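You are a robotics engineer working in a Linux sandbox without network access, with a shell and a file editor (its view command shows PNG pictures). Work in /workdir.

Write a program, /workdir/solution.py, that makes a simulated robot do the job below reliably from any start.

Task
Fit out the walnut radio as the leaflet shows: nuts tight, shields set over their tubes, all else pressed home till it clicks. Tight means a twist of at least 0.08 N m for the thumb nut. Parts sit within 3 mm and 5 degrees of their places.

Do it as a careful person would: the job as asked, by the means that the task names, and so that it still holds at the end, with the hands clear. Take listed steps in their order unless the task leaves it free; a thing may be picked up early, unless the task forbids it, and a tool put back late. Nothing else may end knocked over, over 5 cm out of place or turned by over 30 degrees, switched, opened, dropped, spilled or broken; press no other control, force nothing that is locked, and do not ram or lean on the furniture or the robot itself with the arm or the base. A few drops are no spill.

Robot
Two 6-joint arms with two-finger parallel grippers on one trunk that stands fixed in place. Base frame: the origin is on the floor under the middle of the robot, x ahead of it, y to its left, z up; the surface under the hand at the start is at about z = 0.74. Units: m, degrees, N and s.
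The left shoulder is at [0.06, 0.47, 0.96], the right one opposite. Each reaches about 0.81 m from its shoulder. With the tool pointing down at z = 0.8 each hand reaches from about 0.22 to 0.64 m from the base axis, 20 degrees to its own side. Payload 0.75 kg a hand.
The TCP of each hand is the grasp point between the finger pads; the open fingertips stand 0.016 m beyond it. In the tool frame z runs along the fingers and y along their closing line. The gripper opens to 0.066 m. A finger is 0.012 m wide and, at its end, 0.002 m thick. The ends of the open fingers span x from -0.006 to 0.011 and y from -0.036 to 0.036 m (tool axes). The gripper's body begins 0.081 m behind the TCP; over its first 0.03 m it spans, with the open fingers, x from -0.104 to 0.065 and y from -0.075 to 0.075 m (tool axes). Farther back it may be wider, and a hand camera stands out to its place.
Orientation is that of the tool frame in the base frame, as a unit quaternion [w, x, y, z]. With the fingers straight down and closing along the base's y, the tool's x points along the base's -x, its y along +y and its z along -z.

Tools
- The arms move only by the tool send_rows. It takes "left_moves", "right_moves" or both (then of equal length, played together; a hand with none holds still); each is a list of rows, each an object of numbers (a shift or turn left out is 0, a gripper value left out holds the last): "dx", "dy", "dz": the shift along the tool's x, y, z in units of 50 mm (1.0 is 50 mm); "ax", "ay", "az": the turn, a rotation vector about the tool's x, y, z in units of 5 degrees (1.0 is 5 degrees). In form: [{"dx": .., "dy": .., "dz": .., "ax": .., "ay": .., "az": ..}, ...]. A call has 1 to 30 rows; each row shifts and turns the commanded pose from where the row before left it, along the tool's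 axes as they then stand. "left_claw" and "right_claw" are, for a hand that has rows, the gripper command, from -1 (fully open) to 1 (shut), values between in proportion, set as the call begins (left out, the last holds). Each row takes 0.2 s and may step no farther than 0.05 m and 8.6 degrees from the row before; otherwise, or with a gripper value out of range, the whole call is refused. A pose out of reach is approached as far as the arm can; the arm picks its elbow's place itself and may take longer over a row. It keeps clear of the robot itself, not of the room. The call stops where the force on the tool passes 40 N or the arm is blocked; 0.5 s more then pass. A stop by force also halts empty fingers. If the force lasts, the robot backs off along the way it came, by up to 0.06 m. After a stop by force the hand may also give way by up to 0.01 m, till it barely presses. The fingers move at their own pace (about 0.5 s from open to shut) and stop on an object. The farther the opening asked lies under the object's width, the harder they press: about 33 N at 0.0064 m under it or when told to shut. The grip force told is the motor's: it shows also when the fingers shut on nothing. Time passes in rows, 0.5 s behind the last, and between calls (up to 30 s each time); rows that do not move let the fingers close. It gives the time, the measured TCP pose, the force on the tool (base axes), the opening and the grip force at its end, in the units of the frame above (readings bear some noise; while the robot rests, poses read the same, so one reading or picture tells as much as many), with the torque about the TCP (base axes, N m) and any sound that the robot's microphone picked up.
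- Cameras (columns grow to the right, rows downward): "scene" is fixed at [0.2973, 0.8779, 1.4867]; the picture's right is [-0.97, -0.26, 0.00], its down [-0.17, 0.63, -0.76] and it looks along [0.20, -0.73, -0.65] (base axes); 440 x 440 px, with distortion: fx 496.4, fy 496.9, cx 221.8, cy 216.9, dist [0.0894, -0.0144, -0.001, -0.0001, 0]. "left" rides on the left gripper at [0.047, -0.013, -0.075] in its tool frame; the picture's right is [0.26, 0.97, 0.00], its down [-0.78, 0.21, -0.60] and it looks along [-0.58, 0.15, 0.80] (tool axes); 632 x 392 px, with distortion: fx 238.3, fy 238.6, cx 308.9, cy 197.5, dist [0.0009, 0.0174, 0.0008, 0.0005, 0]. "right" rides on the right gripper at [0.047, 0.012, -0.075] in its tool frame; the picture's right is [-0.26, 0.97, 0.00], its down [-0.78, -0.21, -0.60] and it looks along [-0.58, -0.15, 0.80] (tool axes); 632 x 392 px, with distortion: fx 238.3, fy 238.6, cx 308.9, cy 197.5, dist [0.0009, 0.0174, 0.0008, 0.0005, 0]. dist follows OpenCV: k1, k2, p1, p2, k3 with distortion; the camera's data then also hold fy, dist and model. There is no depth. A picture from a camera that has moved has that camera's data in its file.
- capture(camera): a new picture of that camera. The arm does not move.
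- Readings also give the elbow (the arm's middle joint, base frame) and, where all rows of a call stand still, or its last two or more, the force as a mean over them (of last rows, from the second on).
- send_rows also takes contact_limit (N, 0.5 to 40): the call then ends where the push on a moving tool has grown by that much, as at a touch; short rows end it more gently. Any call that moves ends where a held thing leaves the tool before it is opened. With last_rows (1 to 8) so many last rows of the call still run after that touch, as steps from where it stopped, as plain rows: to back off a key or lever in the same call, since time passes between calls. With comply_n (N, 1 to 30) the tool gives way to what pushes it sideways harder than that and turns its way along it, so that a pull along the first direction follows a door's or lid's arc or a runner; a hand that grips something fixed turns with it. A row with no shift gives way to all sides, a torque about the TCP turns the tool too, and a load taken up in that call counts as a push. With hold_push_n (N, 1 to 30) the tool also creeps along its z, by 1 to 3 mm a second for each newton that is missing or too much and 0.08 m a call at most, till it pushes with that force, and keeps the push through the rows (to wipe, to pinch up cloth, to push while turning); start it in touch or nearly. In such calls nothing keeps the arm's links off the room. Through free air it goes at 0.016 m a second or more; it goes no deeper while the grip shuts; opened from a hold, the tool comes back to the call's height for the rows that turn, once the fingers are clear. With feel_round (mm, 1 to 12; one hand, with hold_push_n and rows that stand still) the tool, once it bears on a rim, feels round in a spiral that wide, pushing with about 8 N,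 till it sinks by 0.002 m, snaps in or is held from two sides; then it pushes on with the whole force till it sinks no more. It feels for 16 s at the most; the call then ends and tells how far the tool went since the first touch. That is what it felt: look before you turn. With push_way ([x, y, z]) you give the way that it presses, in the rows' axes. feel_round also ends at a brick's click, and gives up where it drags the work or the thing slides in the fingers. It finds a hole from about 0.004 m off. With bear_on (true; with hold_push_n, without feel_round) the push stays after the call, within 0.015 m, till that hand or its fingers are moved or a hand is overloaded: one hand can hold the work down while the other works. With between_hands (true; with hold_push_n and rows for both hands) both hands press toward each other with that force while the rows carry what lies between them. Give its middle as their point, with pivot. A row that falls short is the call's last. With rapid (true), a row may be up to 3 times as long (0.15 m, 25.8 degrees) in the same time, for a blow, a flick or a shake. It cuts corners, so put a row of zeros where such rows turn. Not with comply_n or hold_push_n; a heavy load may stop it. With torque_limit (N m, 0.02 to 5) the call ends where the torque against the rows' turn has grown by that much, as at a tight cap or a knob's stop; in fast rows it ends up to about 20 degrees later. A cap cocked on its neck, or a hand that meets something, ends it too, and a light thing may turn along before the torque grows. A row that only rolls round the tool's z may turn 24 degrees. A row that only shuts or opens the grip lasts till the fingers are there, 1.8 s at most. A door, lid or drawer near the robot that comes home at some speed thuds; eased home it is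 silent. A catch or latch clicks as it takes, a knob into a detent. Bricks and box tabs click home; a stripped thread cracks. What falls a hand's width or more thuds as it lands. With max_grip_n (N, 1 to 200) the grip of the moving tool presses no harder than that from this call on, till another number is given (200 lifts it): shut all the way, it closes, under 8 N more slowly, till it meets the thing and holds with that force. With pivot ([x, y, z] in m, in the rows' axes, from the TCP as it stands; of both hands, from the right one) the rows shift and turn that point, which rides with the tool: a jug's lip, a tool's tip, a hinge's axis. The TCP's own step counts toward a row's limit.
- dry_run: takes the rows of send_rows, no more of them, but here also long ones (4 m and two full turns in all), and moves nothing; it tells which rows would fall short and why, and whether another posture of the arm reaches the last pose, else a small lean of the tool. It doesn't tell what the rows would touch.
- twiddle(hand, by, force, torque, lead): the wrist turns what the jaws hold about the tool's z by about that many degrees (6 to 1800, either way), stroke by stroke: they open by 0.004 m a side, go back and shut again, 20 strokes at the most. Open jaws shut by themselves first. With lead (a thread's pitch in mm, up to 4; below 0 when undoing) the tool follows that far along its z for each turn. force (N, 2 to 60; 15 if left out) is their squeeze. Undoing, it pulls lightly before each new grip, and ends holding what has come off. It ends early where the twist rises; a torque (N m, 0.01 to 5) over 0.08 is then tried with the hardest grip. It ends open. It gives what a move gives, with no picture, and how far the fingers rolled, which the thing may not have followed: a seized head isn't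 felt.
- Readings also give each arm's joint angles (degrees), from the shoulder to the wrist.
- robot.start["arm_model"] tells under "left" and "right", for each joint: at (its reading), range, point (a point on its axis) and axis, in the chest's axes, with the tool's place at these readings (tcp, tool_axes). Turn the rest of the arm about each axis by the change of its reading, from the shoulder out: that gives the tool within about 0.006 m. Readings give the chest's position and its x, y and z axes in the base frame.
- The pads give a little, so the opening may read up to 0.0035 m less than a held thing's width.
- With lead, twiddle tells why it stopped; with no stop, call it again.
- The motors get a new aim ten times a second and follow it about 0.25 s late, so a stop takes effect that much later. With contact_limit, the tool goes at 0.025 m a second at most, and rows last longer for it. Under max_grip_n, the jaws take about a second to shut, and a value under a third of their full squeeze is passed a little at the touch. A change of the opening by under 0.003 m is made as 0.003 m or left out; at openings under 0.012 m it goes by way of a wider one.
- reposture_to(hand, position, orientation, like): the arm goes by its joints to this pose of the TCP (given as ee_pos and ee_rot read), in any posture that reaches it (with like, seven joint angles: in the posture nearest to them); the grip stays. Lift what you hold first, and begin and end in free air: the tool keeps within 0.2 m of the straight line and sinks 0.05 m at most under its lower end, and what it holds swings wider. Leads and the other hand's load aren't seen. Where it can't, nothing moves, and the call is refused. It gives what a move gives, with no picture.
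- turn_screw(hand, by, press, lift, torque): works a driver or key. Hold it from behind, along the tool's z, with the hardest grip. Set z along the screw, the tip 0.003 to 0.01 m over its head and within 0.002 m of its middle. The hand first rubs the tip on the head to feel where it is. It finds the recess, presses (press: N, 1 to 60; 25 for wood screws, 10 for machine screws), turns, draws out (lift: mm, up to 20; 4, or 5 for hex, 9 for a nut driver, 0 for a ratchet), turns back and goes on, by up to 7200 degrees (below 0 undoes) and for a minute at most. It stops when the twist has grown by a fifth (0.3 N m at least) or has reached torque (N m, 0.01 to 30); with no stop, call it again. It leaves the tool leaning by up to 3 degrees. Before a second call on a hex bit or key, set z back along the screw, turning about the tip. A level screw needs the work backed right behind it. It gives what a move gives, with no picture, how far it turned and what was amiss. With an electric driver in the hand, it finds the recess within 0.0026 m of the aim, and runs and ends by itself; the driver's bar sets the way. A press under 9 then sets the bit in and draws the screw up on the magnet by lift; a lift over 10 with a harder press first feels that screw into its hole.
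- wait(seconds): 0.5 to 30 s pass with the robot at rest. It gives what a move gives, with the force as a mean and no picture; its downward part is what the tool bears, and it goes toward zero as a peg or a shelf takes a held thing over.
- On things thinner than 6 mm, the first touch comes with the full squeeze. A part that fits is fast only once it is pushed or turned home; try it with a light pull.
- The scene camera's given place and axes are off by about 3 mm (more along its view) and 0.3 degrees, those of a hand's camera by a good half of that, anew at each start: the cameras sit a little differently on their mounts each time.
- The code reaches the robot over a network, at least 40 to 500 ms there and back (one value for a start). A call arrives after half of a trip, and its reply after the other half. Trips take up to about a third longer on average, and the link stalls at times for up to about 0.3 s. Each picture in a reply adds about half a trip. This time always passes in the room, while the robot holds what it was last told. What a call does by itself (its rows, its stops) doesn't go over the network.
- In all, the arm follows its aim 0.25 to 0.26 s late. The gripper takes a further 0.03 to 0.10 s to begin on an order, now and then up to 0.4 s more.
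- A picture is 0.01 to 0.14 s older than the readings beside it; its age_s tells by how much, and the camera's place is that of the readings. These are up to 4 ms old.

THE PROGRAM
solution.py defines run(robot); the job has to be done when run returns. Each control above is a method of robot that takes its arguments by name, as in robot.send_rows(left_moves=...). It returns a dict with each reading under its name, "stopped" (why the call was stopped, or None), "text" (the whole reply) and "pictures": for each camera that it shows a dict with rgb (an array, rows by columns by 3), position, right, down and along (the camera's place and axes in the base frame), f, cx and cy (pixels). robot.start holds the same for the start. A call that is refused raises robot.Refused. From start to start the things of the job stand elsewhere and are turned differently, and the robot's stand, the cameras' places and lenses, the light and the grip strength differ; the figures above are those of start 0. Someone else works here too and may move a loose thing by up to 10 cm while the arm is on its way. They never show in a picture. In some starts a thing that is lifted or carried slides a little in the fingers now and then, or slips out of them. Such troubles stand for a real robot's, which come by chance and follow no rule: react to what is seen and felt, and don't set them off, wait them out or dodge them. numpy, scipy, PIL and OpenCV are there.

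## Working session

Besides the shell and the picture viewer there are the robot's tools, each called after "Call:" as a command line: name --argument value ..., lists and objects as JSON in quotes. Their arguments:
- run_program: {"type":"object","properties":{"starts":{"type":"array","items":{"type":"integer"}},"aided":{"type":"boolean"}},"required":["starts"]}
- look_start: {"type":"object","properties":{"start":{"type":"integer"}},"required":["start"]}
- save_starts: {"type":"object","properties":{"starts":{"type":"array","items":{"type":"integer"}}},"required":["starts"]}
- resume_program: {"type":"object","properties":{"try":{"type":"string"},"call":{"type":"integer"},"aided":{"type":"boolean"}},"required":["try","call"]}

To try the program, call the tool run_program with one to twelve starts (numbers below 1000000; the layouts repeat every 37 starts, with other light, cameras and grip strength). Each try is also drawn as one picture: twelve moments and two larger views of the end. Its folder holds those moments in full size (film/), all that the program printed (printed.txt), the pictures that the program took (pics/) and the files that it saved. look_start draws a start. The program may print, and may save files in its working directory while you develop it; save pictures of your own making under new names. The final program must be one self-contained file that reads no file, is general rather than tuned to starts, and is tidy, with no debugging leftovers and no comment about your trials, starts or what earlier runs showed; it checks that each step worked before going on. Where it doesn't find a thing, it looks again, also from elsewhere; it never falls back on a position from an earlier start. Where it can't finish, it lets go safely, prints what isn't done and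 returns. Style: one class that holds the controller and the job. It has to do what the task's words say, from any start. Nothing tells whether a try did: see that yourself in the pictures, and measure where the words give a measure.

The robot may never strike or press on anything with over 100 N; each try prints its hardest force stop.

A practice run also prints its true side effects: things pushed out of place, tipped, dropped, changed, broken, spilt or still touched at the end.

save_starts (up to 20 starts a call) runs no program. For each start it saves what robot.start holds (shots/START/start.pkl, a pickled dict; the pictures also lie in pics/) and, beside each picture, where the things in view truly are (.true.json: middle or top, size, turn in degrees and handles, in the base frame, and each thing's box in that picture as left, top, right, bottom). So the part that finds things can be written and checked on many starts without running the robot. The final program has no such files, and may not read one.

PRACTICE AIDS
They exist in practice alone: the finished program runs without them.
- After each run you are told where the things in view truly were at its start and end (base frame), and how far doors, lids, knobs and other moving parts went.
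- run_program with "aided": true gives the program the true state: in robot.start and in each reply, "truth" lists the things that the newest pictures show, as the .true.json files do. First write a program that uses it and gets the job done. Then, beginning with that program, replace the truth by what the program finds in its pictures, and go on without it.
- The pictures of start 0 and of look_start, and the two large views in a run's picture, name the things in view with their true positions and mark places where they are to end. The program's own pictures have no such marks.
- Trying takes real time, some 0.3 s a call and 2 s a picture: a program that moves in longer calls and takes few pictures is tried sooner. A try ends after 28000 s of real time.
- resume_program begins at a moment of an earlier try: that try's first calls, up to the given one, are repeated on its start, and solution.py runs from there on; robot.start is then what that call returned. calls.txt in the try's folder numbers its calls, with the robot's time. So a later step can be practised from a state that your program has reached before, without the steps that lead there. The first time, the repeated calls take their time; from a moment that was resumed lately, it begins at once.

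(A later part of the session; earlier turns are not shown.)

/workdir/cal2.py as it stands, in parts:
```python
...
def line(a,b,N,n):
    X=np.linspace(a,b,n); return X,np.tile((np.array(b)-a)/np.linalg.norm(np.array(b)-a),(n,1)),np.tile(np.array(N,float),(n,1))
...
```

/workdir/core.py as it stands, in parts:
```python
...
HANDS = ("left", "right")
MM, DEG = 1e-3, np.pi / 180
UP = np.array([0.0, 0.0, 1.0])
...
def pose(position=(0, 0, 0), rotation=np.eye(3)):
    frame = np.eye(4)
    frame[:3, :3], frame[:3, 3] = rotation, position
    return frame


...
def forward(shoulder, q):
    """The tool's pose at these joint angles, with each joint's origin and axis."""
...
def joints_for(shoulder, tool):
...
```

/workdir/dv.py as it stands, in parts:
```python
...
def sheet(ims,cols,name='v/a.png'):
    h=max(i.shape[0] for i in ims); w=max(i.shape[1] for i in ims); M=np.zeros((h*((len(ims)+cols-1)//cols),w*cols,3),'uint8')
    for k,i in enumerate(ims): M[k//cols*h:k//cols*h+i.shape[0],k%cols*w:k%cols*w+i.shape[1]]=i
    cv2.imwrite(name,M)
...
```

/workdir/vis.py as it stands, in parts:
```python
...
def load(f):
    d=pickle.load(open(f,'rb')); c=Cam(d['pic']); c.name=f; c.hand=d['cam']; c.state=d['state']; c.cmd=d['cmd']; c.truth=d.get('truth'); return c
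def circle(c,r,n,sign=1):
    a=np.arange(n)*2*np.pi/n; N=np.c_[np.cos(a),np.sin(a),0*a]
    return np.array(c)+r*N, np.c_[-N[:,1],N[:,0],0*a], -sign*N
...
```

```bash
cd /workdir; tail -n +14 runs/010_start1/printed.txt | cut -c1-260 | head -95
```

```text
left True 0.85 682
   >> left joints allow a turn about the tool's z of: [170.0, -170.0] {"left joints allow a turn about the tool's z of": [170.0, -170.0]}
   >> right hand out of reach, approached as far as the arm can: row 15 (row 15: the arm is stretched; short by 0.024 m and 1.0 degrees) | right joints allow a turn about the tool's z of: [150.0, -200.0] {'right hand out of reach, approached as far as the arm 
right acq True 0.8236009732360098 677
   >> right joints allow a turn about the tool's z of: [170.0, -170.0] {"right joints allow a turn about the tool's z of": [170.0, -170.0]}
right True 0.8 683
no reach (-0.04, -0.0, 0.15)
   >> right joints allow a turn about the tool's z of: [190.0, -150.0] {"right joints allow a turn about the tool's z of": [190.0, -150.0]}
right True 0.84 672
   >> right joints allow a turn about the tool's z of: [150.0, -190.0] {"right joints allow a turn about the tool's z of": [150.0, -190.0]}
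right True 0.86 730
   >> right joints allow a turn about the tool's z of: [180.0, -160.0] {"right joints allow a turn about the tool's z of": [180.0, -160.0]}
right True 0.82 680
   >> right joints allow a turn about the tool's z of: [170.0, -170.0] {"right joints allow a turn about the tool's z of": [170.0, -170.0]}
[ 0.12  0.06 -0.6  -1.27  0.43 -0.33] [ 0.24  0.02  0.07 -1.61  0.66 -4.66] [489.18  34.1    0.68]
   >> left joints allow a turn about the tool's z of: [170.0, -170.0] {"left joints allow a turn about the tool's z of": [170.0, -170.0]}
   >> left joints allow a turn about the tool's z of: [170.0, -170.0] {"left joints allow a turn about the tool's z of": [170.0, -170.0]}
   >> left joints allow a turn about the tool's z of: [170.0, -170.0] {"left joints allow a turn about the tool's z of": [170.0, -170.0]}
tube seen [ 0.32 -0.49  0.95] 0.54 12
   >> left joints allow a turn about the tool's z of: [170.0, -170.0] {"left joints allow a turn about the tool's z of": [170.0, -170.0]}
   >> left joints allow a turn about the tool's z of: [170.0, -170.0] {"left joints allow a turn about the tool's z of": [170.0, -170.0]}
   >> left joints allow a turn about the tool's z of: [170.0, -170.0] {"left joints allow a turn about the tool's z of": [170.0, -170.0]}
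  at grip [ 0.49  0.59 -0.3 ]
   >> left joints allow a turn about the tool's z of: [170.0, -170.0] {"left joints allow a turn about the tool's z of": [170.0, -170.0]}
   F[0 0 5] w34.8 g31
  closed 13 0.42 grip [ 2.95 -0.37  9.2 ] base [27.91 -0.14 63.76] axis [-24.59  -0.23]
   >> left joints allow a turn about the tool's z of: [170.0, -170.0] {"left joints allow a turn about the tool's z of": [170.0, -170.0]}
  inhand 14 0.63 89 grip [ 3.21 -0.02  9.11] base [26.99 -0.13 64.19] axis [-23.36   0.1 ] [0.14 0.1  0.16 0.15 0.29]
   >> left joints allow a turn about the tool's z of: [170.0, -170.0] {"left joints allow a turn about the tool's z of": [170.0, -170.0]}
  reach True [-37.25  44.26  61.21   1.41  51.3    0.25]
   >> left joints allow a turn about the tool's z of: [170.0, -170.0] {"left joints allow a turn about the tool's z of": [170.0, -170.0]}
   >> left joints allow a turn about the tool's z of: [170.0, -170.0] {"left joints allow a turn about the tool's z of": [170.0, -170.0]}
  inhand 15 0.66 93 grip [ 2.32 -0.8   9.6 ] base [27.1   0.04 64.23] axis [-24.4  -0.8] [0.12 0.1  0.17 0.15 0.29]
  z 25 [ 0.81  0.12 35.46  0.47 -1.56] radio True 0.8 337 F[ 1 -1  2] w34.8 g31
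   >> left joints allow a turn about the tool's z of: [170.0, -170.0] {"left joints allow a turn about the tool's z of": [170.0, -170.0]}
  z 14 [-2.38  1.46 16.8   0.86 -0.75] radio True 0.8 310 F[ 9 -7 -1] w34.8 g31
   >> left joints allow a turn about the tool's z of: [170.0, -170.0] {"left joints allow a turn about the tool's z of": [170.0, -170.0]}
  inhand 17 0.61 86 grip [ 3.5  -1.24  8.7 ] base [27.34  0.25 63.74] axis [-23.42  -1.42] [0.14 0.11 0.18 0.16 0.3 ]
  z 8 [-1.15  1.12 20.27 -0.99 -0.03] radio True 0.79 317 F[10 -7 -2] w34.8 g31
   >> left joints allow a turn about the tool's z of: [170.0, -170.0] {"left joints allow a turn about the tool's z of": [170.0, -170.0]}
  z 5 [ 2.16 -2.35 27.33 -0.54  0.4 ] radio True 0.78 324 F[-7  6 -1] w34.8 g31
   >> left joints allow a turn about the tool's z of: [170.0, -170.0] {"left joints allow a turn about the tool's z of": [170.0, -170.0]}
  z 3 [-0.2   1.24 15.2   0.24 -0.23] radio True 0.78 303 F[0 0 3] w34.8 g31
   >> left joints allow a turn about the tool's z of: [170.0, -170.0] {"left joints allow a turn about the tool's z of": [170.0, -170.0]}
  z 3 [ 3.5  -3.01 24.57 -0.51  0.63] radio True 0.76 316 F[ 2 -1 -4] w34.8 g31
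   >> left joints allow a turn about the tool's z of: [170.0, -170.0] {"left joints allow a turn about the tool's z of": [170.0, -170.0]}
  z 3 [ 1.11 -0.1  21.02 -0.23  0.16] radio True 0.78 315 F[ 9 -8 -1] w34.8 g31
   >> left joints allow a turn about the tool's z of: [170.0, -170.0] {"left joints allow a turn about the tool's z of": [170.0, -170.0]}
  d 15 [ 0.2   1.42 14.95 -0.09  0.01] F[0 0 4] w34.8 g30
   >> left joints allow a turn about the tool's z of: [170.0, -170.0] {"left joints allow a turn about the tool's z of": [170.0, -170.0]}
  d 11 [ 0.92  0.83 10.64 -0.09  0.  ] F[-2  1  1] w34.8 g31
   >> left joints allow a turn about the tool's z of: [170.0, -170.0] {"left joints allow a turn about the tool's z of": [170.0, -170.0]}
  d 8 [-0.07  1.35  7.03  0.03 -0.01] F[ 2 -2  3] w34.8 g31
   >> left joints allow a turn about the tool's z of: [170.0, -170.0] {"left joints allow a turn about the tool's z of": [170.0, -170.0]}
  d 4 [-0.02  1.29  4.31 -0.01 -0.12] F[-2  3  1] w34.8 g31
   >> left joints allow a turn about the tool's z of: [170.0, -170.0] {"left joints allow a turn about the tool's z of": [170.0, -170.0]}
  d 0 [ 2.16 -0.29  2.54 -0.61  0.38] F[ 3 -3 10] w34.8 g31
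   >> left joints allow a turn about the tool's z of: [170.0, -170.0] {"left joints allow a turn about the tool's z of": [170.0, -170.0]}
  p 0 [ 4.11 -1.53  2.24 -1.12  0.7 ] F[ 1  0 11] w34.8 g31 [ 0.09  0.4   0.72 -1.2  -0.22  0.33]
   >> left joints allow a turn about the tool's z of: [170.0, -170.0] {"left joints allow a turn about the tool's z of": [170.0, -170.0]}
  p 1 [ 6.79 -3.75  1.99 -1.88  1.33] F[ 0  0 17] w34.5 g31 [ 0.1   1.05  0.74 -1.18  0.09  0.43]
   >> left joints allow a turn about the tool's z of: [170.0, -170.0] {"left joints allow a turn about the tool's z of": [170.0, -170.0]}
  p 2 [ 8.27 -4.9   1.91 -2.18  1.55] F[-6  5 22] w34.5 g31 [ 0.1   1.56  1.26 -1.2  -0.55  0.42]
   >> left joints allow a turn about the tool's z of: [170.0, -170.0] {"left joints allow a turn about the tool's z of": [170.0, -170.0]}
  p 3 [ 9.9  -6.44  0.17 -2.73  2.1 ] F[-8  5 25] w34.3 g31 [ 0.08  2.25  0.96 -1.07 -0.17  0.43]
   >> left joints allow a turn about the tool's z of: [170.0, -170.0] {"left joints allow a turn about the tool's z of": [170.0, -170.0]}
  p 4 [11.03 -7.51 -2.02 -2.82  2.25] F[-12   9  26] w33.7 g31 [ 0.06  2.55  1.5  -0.97 -0.86  0.36]
   >> left joints allow a turn about the tool's z of: [170.0, -170.0] {"left joints allow a turn about the tool's z of": [170.0, -170.0]}
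  p 5 [12.91 -8.43 -3.78 -3.34  2.54] F[-12   8  27] w33.2 g31 [ 0.06  3.16  1.41 -1.06 -0.79  0.38]
   >> left joints allow a turn about the tool's z of: [170.0, -170.0] {"left joints allow a turn about the tool's z of": [170.0, -170.0]}
  p 6 [ 15.37 -10.63  -8.93  -4.     2.84] F[-10   6  29] w31.7 g31 [ 0.13  3.36  1.38 -1.16 -0.24  0.22]
   >> left joints allow a turn about the tool's z of: [170.0, -170.0] {"left joints allow a turn about the tool's z of": [170.0, -170.0]}
  p 7 [ 17.8  -12.68 -13.37  -4.48   3.25] F[-8  5 29] w30.8 g30 [ 0.14  3.58  1.46 -1.15  0.09  0.31]
   >> left joints allow a turn about the tool's z of: [170.0, -170.0] {"left joints allow a turn about the tool's z of": [170.0, -170.0]}
  p 8 [ 20.27 -14.24 -20.03  -4.9    3.5 ] F[-5  2 29] w28.8 g30 [ 0.14  3.57  1.57 -1.19  0.46  0.31]
  inhand 22 0.29 39 grip [3.68 0.09 8.94] base [27.73 -0.92 63.9 ] axis [-23.64   0.96] [0.24 0.19 0.35 0.34 0.59]
   >> left joints allow a turn about the tool's z of: [170.0, -170.0] {"left joints allow a turn about the tool's z of": [170.0, -170.0]}
   >> left joints allow a turn about the tool's z of: [170.0, -170.0] {"left joints allow a turn about the tool's z of": [170.0, -170.0]}
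   >> left joints allow a turn about the tool's z of: [170.0, -170.0] {"left joints allow a turn about the tool's z of": [170.0, -170.0]}
   >> left joints allow a turn about the tool's z of: [170.0, -170.0] {"left joints allow a turn about the tool's z of": [170.0, -170.0]}
  after 23 0.25 [ 84.34  46.4  -19.42] [-4.6   4.88]
   >> left joints allow a turn about the tool's z of: [170.0, -170.0] {"left joints allow a turn about the tool's z of": [170.0, -170.0]}
   >> left joints allow a turn about the tool's z of: [170.0, -170.0] {"left joints allow a turn about the tool's z of": [170.0, -170.0]}
   >> left joints allow a turn about the tool's z of: [170.0, -170.0] {"left joints allow a turn about the tool's z of": [170.0, -170.0]}
   >> left joints allow a turn about the tool's z of: [170.0, -170.0] {"left joints allow a turn about the tool's z of": [170.0, -170.0]}
shield seen [ 0.37 -1.1   1.07] 0.79 24
   >> left joints allow a turn about the tool's z of: [170.0, -170.0] {"left joints allow a turn about the tool's z of": [170.0, -170.0]}
   >> left joints allow a turn about the tool's z of: [170.0, -170.0] {"left joints allow a turn about the tool's z of": [170.0, -170.0]}
   >> left joints allow a turn about the tool's z of: [170.0, -170.0] {"left joints allow a turn about the tool's z of": [170.0, -170.0]}
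  at grip [-0.37 -0.34  1.01]
   >> left joints allow a turn about the tool's z of: [170.0, -170.0] {"left joints allow a turn about the tool's z of": [170.0, -170.0]}
   F[-2  0  5] w46.2 g31
  closed 25 0.75 grip [ 2.46 -0.32 11.31] base [35.12 -1.42 82.13] axis [-24.76   0.81]
   >> left joints allow a turn about the tool's z of: [170.0, -170.0] {"left joints allow a turn about the tool's z of": [170.0, -170.0]}
  inhand 26 0.83 158 grip [ 2.41 -0.28 11.35] base [35.04 -1.35 82.18] axis [-24.74   0.79] [0.14 0.11 0.08 0.08 0.08]
```

```bash
cd /workdir; grep -v "^   >> .* joints allow a turn about the tool's z of: \[[-0-9., ]*\] {" runs/010_start1/printed.txt | cut -c1-200 | sed -n '/^shield seen/,$p' | head -125; grep -c -i "sound\|click" runs/010_start1/printed.txt runs/010_start1/calls.txt; sed -n 60,62p runs/010_start1/calls.txt
```

```text
shield seen [ 0.37 -1.1   1.07] 0.79 24
  at grip [-0.37 -0.34  1.01]
   F[-2  0  5] w46.2 g31
  closed 25 0.75 grip [ 2.46 -0.32 11.31] base [35.12 -1.42 82.13] axis [-24.76   0.81]
  inhand 26 0.83 158 grip [ 2.41 -0.28 11.35] base [35.04 -1.35 82.18] axis [-24.74   0.79] [0.14 0.11 0.08 0.08 0.08]
  reach True [-37.46  41.65  62.58   2.34  51.13  -0.14]
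  inhand 27 0.87 166 grip [ 2.49 -0.24 11.47] base [35.26 -1.34 82.24] axis [-24.84   0.82] [0.11 0.07 0.09 0.06 0.08]
  z 25 [ -1.4   -1.61 109.96   0.25  -0.14] radio True 0.73 212 F[ 9 -7  2] w46.2 g31
  z 14 [ -0.32   0.5  100.94   0.28  -0.26] radio True 0.74 224 F[10 -8  1] w46.2 g31
  inhand 29 0.94 177 grip [ 2.52 -0.24 11.6 ] base [35.25 -1.33 82.39] axis [-24.81   0.8 ] [0.09 0.07 0.08 0.06 0.07]
  z 8 [-0.15  0.75 97.85  0.23 -0.25] radio True 0.78 238 F[11 -8  2] w46.2 g31
  z 5 [ 0.55  0.54 91.67 -0.1   0.  ] radio True 0.77 242 F[10 -7  2] w46.2 g31
  z 3 [ 0.34 -0.97 93.44 -0.09 -0.06] radio True 0.74 225 F[-8  6 -3] w46.2 g31
  z 3 [-0.31 -0.37 91.82 -0.05 -0.12] radio True 0.72 226 F[ 9 -8  2] w46.2 g31
  z 3 [-1.45  0.51 93.13  0.14 -0.28] radio True 0.77 246 F[ 1 -2 -3] w46.2 g31
  d 90 [-0.37 -0.67 91.81 -0.05  0.19] F[ 7 -5 -1] w46.2 g30
  d 68 [ 0.39  1.02 70.32 -0.09  0.15] F[ 1 -1  2] w46.2 g31
  d 45 [ 0.31  2.01 47.9  -0.24  0.07] F[ 1 -1  2] w46.2 g31
  d 22 [-0.34  2.89 24.97 -0.21  0.07] F[1 0 1] w46.2 g31
  d 0 [-1.01  1.21  2.3   0.01 -0.22] F[ 2 -1  3] w46.2 g31
  after 34 0.87 [65.96 60.89  0.96] [ 0.19 -0.06]
coil seen [-0.    0.21  0.08] 0.93 35
  at grip [0.57 0.5  0.2 ]
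   F[-2  1  4] w32.6 g31
  closed 36 0.86 grip [ 1.74 -0.03  9.52] base [16.35 -0.39 48.89] axis [-20.36   0.5 ]
  inhand 37 0.9 142 grip [ 1.73 -0.02  9.51] base [16.35 -0.36 48.88] axis [-20.37   0.47] [0.1  0.07 0.11 0.14 0.13]
  reach True [-43.58  40.4   71.38   1.95  47.91  -0.  ]
  inhand 38 0.86 135 grip [ 1.87 -0.01  9.39] base [16.46 -0.2  48.77] axis [-20.33   0.26] [0.12 0.1  0.11 0.16 0.13]
  z 25 [-3.15 -1.04 34.81 -0.1  -0.31] radio True 0.89 404 F[0 0 1] w32.6 g31
  z 14 [-0.02  0.96 24.5  -0.08 -0.1 ] radio True 0.91 382 F[ 2 -1  3] w32.6 g30
  inhand 40 0.84 132 grip [ 1.88 -0.01  9.23] base [16.5  -0.21 48.6 ] axis [-20.37   0.27] [0.12 0.1  0.11 0.16 0.14]
  z 8 [-1.04  1.26 15.5   0.36 -0.45] radio True 0.9 352 F[-4  3  0] w32.6 g31
  z 5 [ 0.55 -0.5  15.69 -0.03 -0.04] radio True 0.9 353 F[ 3 -3  1] w32.6 g32
  z 3 [ 0.66 -0.4  15.6  -0.03 -0.01] radio True 0.89 353 F[ 2 -2  0] w32.6 g31
  z 3 [-0.59 -0.85 13.4   0.09  0.14] radio True 0.89 344 F[ 3 -2  1] w32.6 g31
  z 3 [-0.96  0.75 13.08  0.19 -0.11] radio True 0.9 339 F[-3  3 -1] w32.6 g32
  d 11 [ 0.06  0.91  9.48  0.01 -0.07] F[-2  2  1] w32.6 g31
  d 8 [ 0.43  1.37  7.19  0.28 -0.04] F[-6  5  1] w32.6 g31
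  d 6 [ 1.27  0.99  4.27  0.05 -0.03] F[-2  1  0] w32.6 g31
  d 3 [0.86 0.51 1.97 0.08 0.06] F[ 1 -1  2] w32.6 g30
  d 0 [ 0.8   1.08  1.06 -0.07 -0.01] F[1 0 5] w32.6 g30
  p 0 [ 2.14 -0.52  0.87 -0.31  0.35] F[-3  2 13] w32.6 g31 [ 0.22  0.23  0.92 -0.85 -1.23  0.8 ]
  p 1 [ 4.75 -2.78  0.31 -1.04  1.02] F[-5  4 18] w32.6 g31 [ 0.22  0.89  0.95 -0.91 -0.94  0.9 ]
  p 2 [ 7.21 -4.57  0.44 -1.64  1.4 ] F[-8  6 25] w32.6 g31 [ 0.25  1.5   1.31 -1.15 -1.21  1.13]
  p 3 [ 7.94 -5.66 -0.02 -1.85  1.84] F[-15  12  29] w32.6 g31 [ 0.19  2.27  1.31 -0.84 -1.51  0.86]
  p 4 [10.24 -7.24 -3.69 -2.46  2.21] F[-13  11  30] w32.8 g31 [ 0.23  2.66  1.27 -1.1  -1.17  1.13]
  p 5 [11.41 -8.79 -6.58 -2.63  2.4 ] F[-14  12  32] w32.3 g31 [ 0.25  2.99  1.65 -1.09 -1.63  1.14]
  p 6 [ 14.65 -11.74 -15.13  -3.36   2.87] F[-6  6 27] w31.7 g28 [ 0.26  2.77  1.69 -1.12 -0.6   0.75]
   >> left joints allow a turn about the tool's z of: [170.0, -170.0] | heard: snap {"left joints allow a turn about the tool's z of": [170.0, -170.0], 'heard': 'snap'}
  p 7 [ 14.62 -11.28 -20.86  -3.06   2.91] F[-11  11  36] w29.0 g30 [ 0.17  3.03  1.75 -0.91 -1.1   0.94]
  p 8 [ 14.31 -11.37 -20.66  -3.06   2.91] F[-7  6  9] w29.0 g29 [ 0.2   3.93  1.77 -0.91 -2.02  0.96]
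  inhand 45 0.28 39 grip [ 2.07 -0.23  7.91] base [15.81 -0.18 47.6 ] axis [-19.1   -0.06] [0.24 0.23 0.45 0.3  0.35]
   >> left joints allow a turn about the tool's z of: [170.0, -170.0] | heard: pop {"left joints allow a turn about the tool's z of": [170.0, -170.0], 'heard': 'pop'}
  after 46 0.08 [25.57 10.23 12.69] [-5.57  5.6 ]
knob seen [ 0.03 -0.5   0.21] 0.82 47
  at grip [11.09 -4.31 14.42]
   F[-4 -2  9] w0.0 g24
  closed 48 0.14 grip [14.63 -1.26 19.37] base [19.91 -1.27 32.34] axis [-22.13   0.03]
  inhand 49 0.06 3 grip [14.49 -1.06 19.4 ] base [19.77 -1.1  32.36] axis [-22.16   0.13] [0.78 0.66 0.69 1.39 1.44]
  reach True [46.9  32.58 88.79  1.82 35.73  4.56]
  inhand 50 0.08 4 grip [15.98 -1.16 19.26] base [21.16 -1.14 32.27] axis [-21.71  -0.08] [0.38 0.52 0.63 1.39 1.46]
  z 25 [ 6.66 -8.69 46.   -0.87 -0.65] radio True 0.82 336 F[1 1 2] w0.0 g24
  z 14 [ 8.34 -5.21 36.69 -0.92 -0.99] radio True 0.82 300 F[-3 -3  2] w0.0 g24
  inhand 52 0.08 4 grip [16.36 -0.47 19.24] base [21.53 -0.49 32.25] axis [-21.64   0.07] [0.38 0.62 0.66 1.48 1.47]
  z 8 [ 7.58 -5.45 29.14 -0.7  -0.33] radio True 0.75 240 F[-5 -5  0] w0.0 g24
  z 5 [ 5.06 -6.65 24.87 -0.17 -0.22] radio True 0.72 215 F[2 0 2] w0.0 g24
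  z 3 [ 9.42 -4.99 24.81 -1.05 -0.4 ] radio True 0.72 224 F[-4 -4  1] w0.0 g23
  z 3 [ 5.8  -5.55 22.05 -0.35 -0.54] radio True 0.74 217 F[1 2 1] w0.0 g24
  z 3 [ 7.39 -5.63 23.1  -0.61 -0.37] radio True 0.73 218 F[-5 -4  0] w0.0 g24
  d 14 [ 8.65 -4.23 22.74 -0.79 -0.52] F[-2 -4  1] w0.0 g24
  d 10 [ 6.96 -5.01 18.04 -0.62 -0.63] F[1 2 2] w0.0 g24
  d 7 [ 7.77 -4.71 15.06 -0.87 -0.38] F[-5 -5  1] w0.0 g24
  d 4 [ 6.14 -5.87  9.87 -0.67 -0.5 ] F[0 0 2] w0.0 g24
  d 0 [ 5.58 -4.96  7.45 -0.47 -0.67] F[-6 -5  1] w0.0 g24
  p 0 [ 6.08 -4.19  0.37 -0.25 -0.6 ] F[-4 -4  3] w0.0 g24 [ 2.3   2.47 -2.14 -1.33 -0.23  2.24]
  p 1 [ 7.56 -2.89 -5.95 -0.46 -0.69] F[-2 -2  3] w0.0 g24 [ 2.28  2.43 -1.78 -1.18 -0.35  2.13]
  p 2 [  8.67  -1.44 -11.51  -0.59  -1.  ] F[0 0 2] w0.0 g24 [ 2.32  2.57 -1.59 -1.44 -0.36  2.41]
  p 3 [  9.08  -0.84 -19.45  -0.75  -1.19] F[1 1 2] w0.0 g23 [ 2.32  2.61 -1.74 -1.51  0.    2.49]
  p 4 [ 10.76   0.68 -20.64  -1.09  -1.6 ] F[-3 -2 11] w0.0 g24 [ 2.35  3.26 -1.6  -1.54 -0.27  2.47]
  p 5 [ 13.04   3.17 -21.07  -1.73  -2.23] F[-5 -6 19] w0.0 g24 [ 2.34  4.01 -1.57 -1.54 -0.15  2.55]
  p 6 [ 14.96   5.29 -20.87  -2.14  -2.78] F[-11 -11  25] w0.0 g24 [ 2.36  4.82 -1.46 -1.67 -0.39  2.61]
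   >> right joints allow a turn about the tool's z of: [170.0, -180.0] | stops so far: 1, the hardest at 40 N | stopped in row 1 (right hand): the force on the tool passed its limit at 40 N (the readi
  p 7 [ 16.11   6.62 -20.53  -2.54  -3.06] F[-2 -2  2] w0.0 g0 [ 0.  0. -0. -0. -0. -0.]
  inhand 57 0.1 5 grip [16.47 -1.09 19.16] base [21.63 -1.09 32.18] axis [-21.61   0.01] [0.78 0.35 0.7  1.3  1.37]
   >> right joints allow a turn about the tool's z of: [170.0, -180.0] | stops so far: 1, the hardest at 40 N {"right joints allow a turn about the tool's z of": [170.0, -180.0], 'stops so far': '1, t
   >> right joints allow a turn about the tool's z of: [170.0, -180.0] | stops so far: 1, the hardest at 40 N {"right joints allow a turn about the tool's z of": [170.0, -180.0], 'stops so far': '1, t
   >> right joints allow a turn about the tool's z of: [170.0, -180.0] | stops so far: 1, the hardest at 40 N {"right joints allow a turn about the tool's z of": [170.0, -180.0], 'stops so far': '1, t
   >> right joints allow a turn about the tool's z of: [170.0, -180.0] | stops so far: 1, the hardest at 40 N {"right joints allow a turn about the tool's z of": [170.0, -180.0], 'stops so far': '1, t
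  after 58 0.14 [-52.51 -95.41 -19.2 ] [-3.03 -2.9 ]
   >> right joints allow a turn about the tool's z of: [170.0, -180.0] | stops so far: 1, the hardest at 40 N {"right joints allow a turn about the tool's z of": [170.0, -180.0], 'stops so far': '1, t
   >> right joints allow a turn about the tool's z of: [170.0, -180.0] | stops so far: 1, the hardest at 40 N {"right joints allow a turn about the tool's z of": [170.0, -180.0], 'stops so far': '1, t
   >> right joints allow a turn about the tool's z of: [170.0, -180.0] | stops so far: 1, the hardest at 40 N {"right joints allow a turn about the tool's z of": [170.0, -180.0], 'stops so far': '1, t
   >> right joints allow a turn about the tool's z of: [170.0, -180.0] | stops so far: 1, the hardest at 40 N {"right joints allow a turn about the tool's z of": [170.0, -180.0], 'stops so far': '1, t
driver seen [-0.53 -0.88 -1.26] 0.58 59
   >> right joints allow a turn about the tool's z of: [170.0, -180.0] | stops so far: 1, the hardest at 40 N {"right joints allow a turn about the tool's z of": [170.0, -180.0], 'stops so far': '1, t
   >> right joints allow a turn about the tool's z of: [170.0, -180.0] | stops so far: 1, the hardest at 40 N {"right joints allow a turn about the tool's z of": [170.0, -180.0], 'stops so far': '1, t
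   >> right joints allow a turn about the tool's z of: [170.0, -180.0] | stops so far: 1, the hardest at 40 N {"right joints allow a turn about the tool's z of": [170.0, -180.0], 'stops so far': '1, t
  at grip [-0.91 -0.19  0.1 ]
   >> right joints allow a turn about the tool's z of: [170.0, -180.0] | stops so far: 1, the hardest at 40 N {"right joints allow a turn about the tool's z of": [170.0, -180.0], 'stops so far': '1, t
   F[-2  0  4] w26.4 g32
  closed 60 0.68 grip [ 1.02 -1.42 11.02] base [19.86 -1.45 42.86] axis [-30.62   0.04]
   >> right joints allow a turn about the tool's z of: [170.0, -180.0] | stops so far: 1, the hardest at 40 N {"right joints allow a turn about the tool's z of": [170.0, -180.0], 'stops so far': '1, t
  inhand 61 0.54 58 grip [ 0.42 -1.56 11.76] base [18.92 -1.65 43.8 ] axis [-30.01   0.15] [0.23 0.17 0.16 0.31 0.31]
   >> right joints allow a turn about the tool's z of: [170.0, -180.0] | stops so far: 1, the hardest at 40 N {"right joints allow a turn about the tool's z of": [170.0, -180.0], 'stops so far': '1, t
  reach True [37.18 42.15 71.36  1.67 35.8   4.76]
   >> right joints allow a turn about the tool's z of: [170.0, -180.0] | stops so far: 1, the hardest at 40 N {"right joints allow a turn about the tool's z of": [170.0, -180.0], 'stops so far': '1, t
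   >> right joints allow a turn about the tool's z of: [170.0, -180.0] | stops so far: 1, the hardest at 40 N {"right joints allow a turn about the tool's z of": [170.0, -180.0], 'stops so far': '1, t
  inhand 62 0.6 65 grip [ 0.1  -1.12 13.24] base [18.4  -1.36 45.39] axis [-29.65   0.37] [0.17 0.1  0.14 0.26 0.29]
  z 25 [-0.28  2.69 31.16 -0.05 -0.46] radio True 0.64 168 F[2 0 0] w26.4 g31
   >> right joints allow a turn about the tool's z of: [170.0, -180.0] | stops so far: 1, the hardest at 40 N {"right joints allow a turn about the tool's z of": [170.0, -180.0], 'stops so far': '1, t
  z 14 [ 1.35 -0.36 23.27 -0.01 -0.37] radio True 0.63 159 F[1 1 2] w26.4 g31
   >> right joints allow a turn about the tool's z of: [170.0, -180.0] | stops so far: 1, the hardest at 40 N {"right joints allow a turn about the tool's z of": [170.0, -180.0], 'stops so far': '1, t
  inhand 64 0.66 74 grip [-0.2  -0.85 14.44] base [18.06 -1.33 46.62] axis [-29.58   0.73] [0.16 0.09 0.14 0.25 0.3 ]
  z 8 [-1.89  2.77 15.53 -0.42  0.27] radio True 0.64 143 F[1 1 1] w26.4 g31
   >> right joints allow a turn about the tool's z of: [170.0, -180.0] | stops so far: 1, the hardest at 40 N {"right joints allow a turn about the tool's z of": [170.0, -180.0], 'stops so far': '1, t
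  z 5 [ 2.79  0.22 17.48 -0.44 -0.22] radio True 0.67 159 F[-7 -6 -1] w26.4 g31
   >> right joints allow a turn about the tool's z of: [170.0, -180.0] | stops so far: 1, the hardest at 40 N {"right joints allow a turn about the tool's z of": [170.0, -180.0], 'stops so far': '1, t
  z 3 [ 0.01 -1.58 10.08  0.03  0.12] radio True 0.56 110 F[1 1 0] w26.4 g31
   >> right joints allow a turn about the tool's z of: [170.0, -180.0] | stops so far: 1, the hardest at 40 N {"right joints allow a turn about the tool's z of": [170.0, -180.0], 'stops so far': '1, t
  z 3 [ 0.88  1.06 14.14 -0.06 -0.36] radio True 0.6 130 F[ 0  0 -5] w26.4 g31
   >> right joints allow a turn about the tool's z of: [170.0, -180.0] | stops so far: 1, the hardest at 40 N {"right joints allow a turn about the tool's z of": [170.0, -180.0], 'stops so far': '1, t
  z 3 [-1.62 -0.23  9.74  0.2   0.01] radio True 0.63 115 F[3 2 0] w26.4 g31
   >> right joints allow a turn about the tool's z of: [170.0, -180.0] | stops so far: 1, the hardest at 40 N {"right joints allow a turn about the tool's z of": [170.0, -180.0], 'stops so far': '1, t
  d 9 [-1.1   0.05  9.1  -0.   -0.11] F[-3 -2  0] w26.4 g31
   >> right joints allow a turn about the tool's z of: [170.0, -180.0] | stops so far: 1, the hardest at 40 N {"right joints allow a turn about the tool's z of": [170.0, -180.0], 'stops so far': '1, t
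runs/010_start1/printed.txt:0
runs/010_start1/calls.txt:0
60 95.0 s send_rows
61 96.2 s send_rows
62 97.4 s send_rows
```

View /workdir/runs/010_start1/film.png

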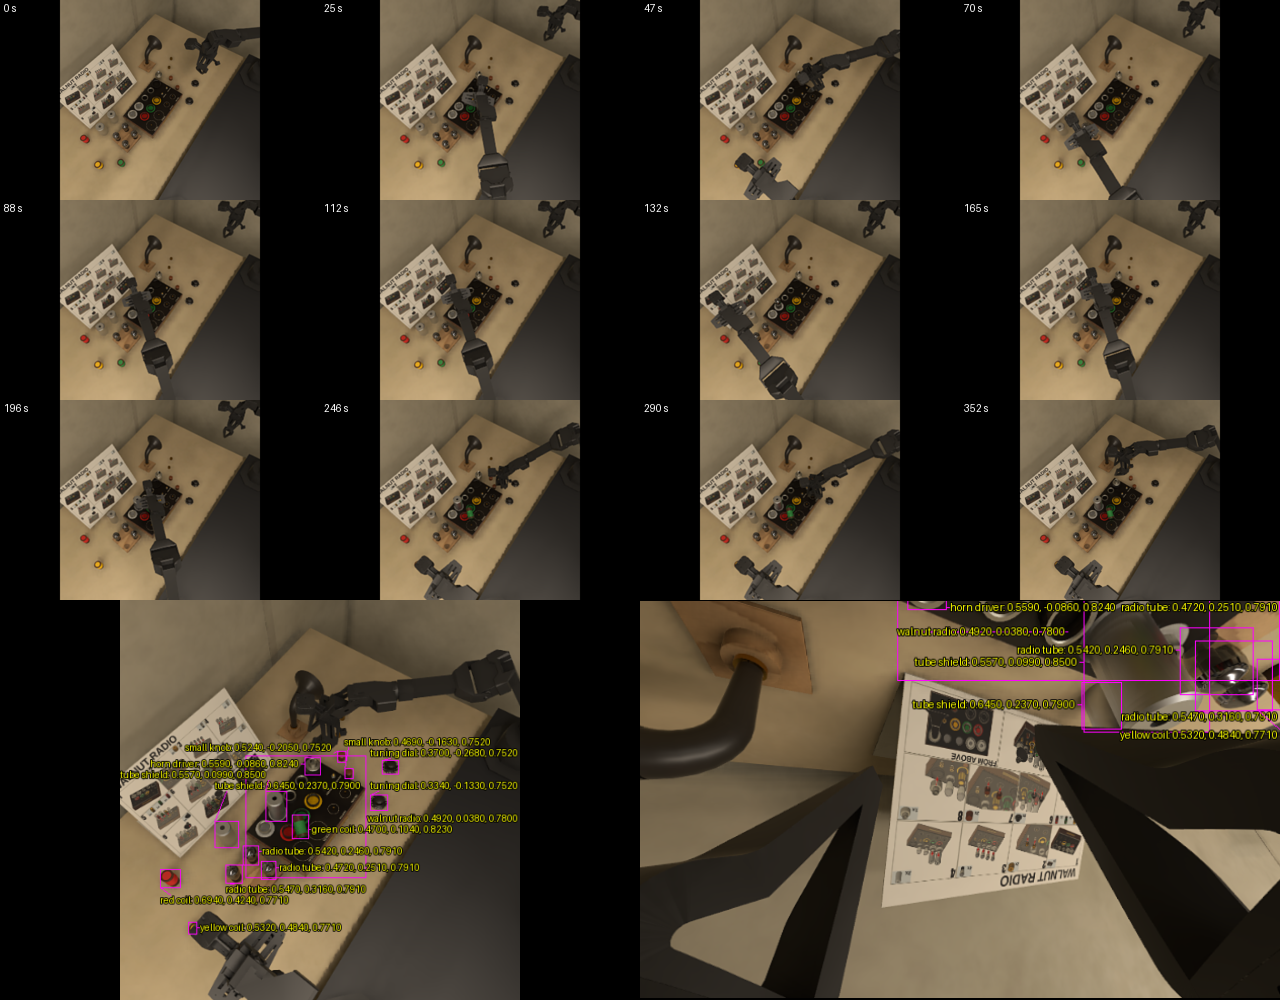

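```bash
cd /workdir; grep -o "heard: [a-z ,]*" runs/010_start1/printed.txt; grep -n "heard" runs/010_start1/printed.txt | cut -c1-20; grep -v "^   >>" runs/010_start1/printed.txt | tail -12 | cut -c1-150; cat >> dv.py <<'E'
def plot(series,name='v/a.png',W=640,H=400,cols=3):
    ims=[]
    for title,sets in series:
        im=np.full((H,W,3),255,'uint8'); A=np.vstack([np.c_[s[0],s[1]] for s in sets]); lo,hi=A.min(0),A.max(0)+1e-9
        tr=lambda P:np.round(np.c_[45+(P[:,0]-lo[0])/(hi[0]-lo[0])*(W-55),H-25-(P[:,1]-lo[1])/(hi[1]-lo[1])*(H-45)]).astype(int)
        for k in range(6):
            v=lo+(hi-lo)*k/5; p=tr(v[None])[0]; cv2.line(im,(p[0],20),(p[0],H-25),(220,)*3); cv2.line(im,(45,p[1]),(W-10,p[1]),(220,)*3)
            cv2.putText(im,'%.3g'%v[0],(p[0]-15,H-8),0,.4,(0,0,0)); cv2.putText(im,'%.3g'%v[1],(2,p[1]+4),0,.4,(0,0,0))
        for s,c in zip(sets,[(200,0,0),(0,0,200),(0,150,0),(0,150,200),(150,0,150),(0,0,0)]*3):
            P=tr(np.c_[s[0],s[1]])
            if len(s)>2: cv2.polylines(im,[P.astype('int32')],False,c,1,cv2.LINE_AA)
            for p in P: cv2.circle(im,tuple(map(int,p)),2,c,-1)
        cv2.putText(im,title,(50,14),0,.5,(0,0,0)); ims.append(im)
    sheet(ims,cols,name)
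E
python - <<'E'
from dv import *
log=pickle.load(open('runs/007_start3/log.pkl','rb')); sh=np.array([.06,.47,.96])
S=[]
for tag,js in(('z',(1,2,4)),('t',(0,3,5))):
    L=[l for l in log if l['tag']==tag]; q=np.array([joints_for(sh,pose(*l['pose'])) for l in L])/DEG; c=np.array([joints_for(sh,pose(*l['cmd'])) for l in L])/DEG
    S+=[(f'{tag} j{j} read vs cmd',[(c[:,j],q[:,j],1)]) for j in js]
L=sum([pickle.load(open(f'runs/{r}_start1/log.pkl','rb'))['log'] for r in('008','009','010')],[])
for j in (1,2,4):
    sets=[]
    for h in HANDS:
      for sd in(-1,1):
        M=[l for l in L if l['side'][j]==sd and l['hand']==h and abs(l['lag'][1])<2.4*DEG and abs(l['lag'][0])<.8*DEG]
        x=[]
        for l in M:
            T,o,a=forward(np.zeros(3),l['q']); x.append(np.cross(T[:3,3]-.1*T[:3,2]-o[j],-UP)@a[j])
        sets.append((x,[l['lag'][j]/DEG for l in M]))
    S.append((f'lag j{j} vs lever',sets))
plot(S)
E
```

```text
heard: snap 
heard: pop 
200:   >> left joint
205:   >> left joint
  d 9 [-1.1   0.05  9.1  -0.   -0.11] F[-3 -2  0] w26.4 g31
  d 7 [-0.43  0.69  8.91 -0.11 -0.24] F[-1 -1  0] w26.4 g31
  d 5 [-0.33  0.31  6.52 -0.11 -0.15] F[-5 -3  0] w26.4 g31
  d 2 [ 0.54  0.04  2.82 -0.1  -0.15] F[-4 -3  0] w26.4 g31
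  d 0 [ 1.26  0.11  0.75 -0.23 -0.11] F[-3 -2 -1] w26.4 g30
  p 0 [ 2.16  0.99  0.09 -0.48 -0.15] F[-7 -6  7] w26.4 g31 [ 0.18  0.91  0.01 -0.12 -0.46 -0.06]
  p 1 [ 4.5   2.41 -0.15 -0.92 -0.7 ] F[-9 -8 17] w26.4 g31 [ 0.25  1.48  0.26 -0.27 -0.61 -0.1 ]
  p 2 [ 6.23  3.49 -0.97 -1.33 -0.97] F[-14 -11  21] w26.2 g31 [ 0.25  2.05  0.48 -0.1  -0.9  -0.32]
  p 3 [ 7.58  4.4  -1.13 -1.65 -1.16] F[-21 -17  28] w26.4 g31 [ 0.26  2.71  0.71 -0.12 -1.43 -0.16]
  p 4 [ 7.88  4.58 -0.09 -1.89 -1.23] F[-7 -5  5] w26.4 g31 [ 0. -0.  0.  0. -0. -0.]
  inhand 69 0.33 38 grip [ 0.18 -1.03 14.06] base [19.56 -2.7  45.54] axis [-31.61   2.59] [0.42 0.14 0.17 0.34 0.64]
  after 70 0.44 [  72.23 -125.24    0.62] [-2.36  2.19]
```

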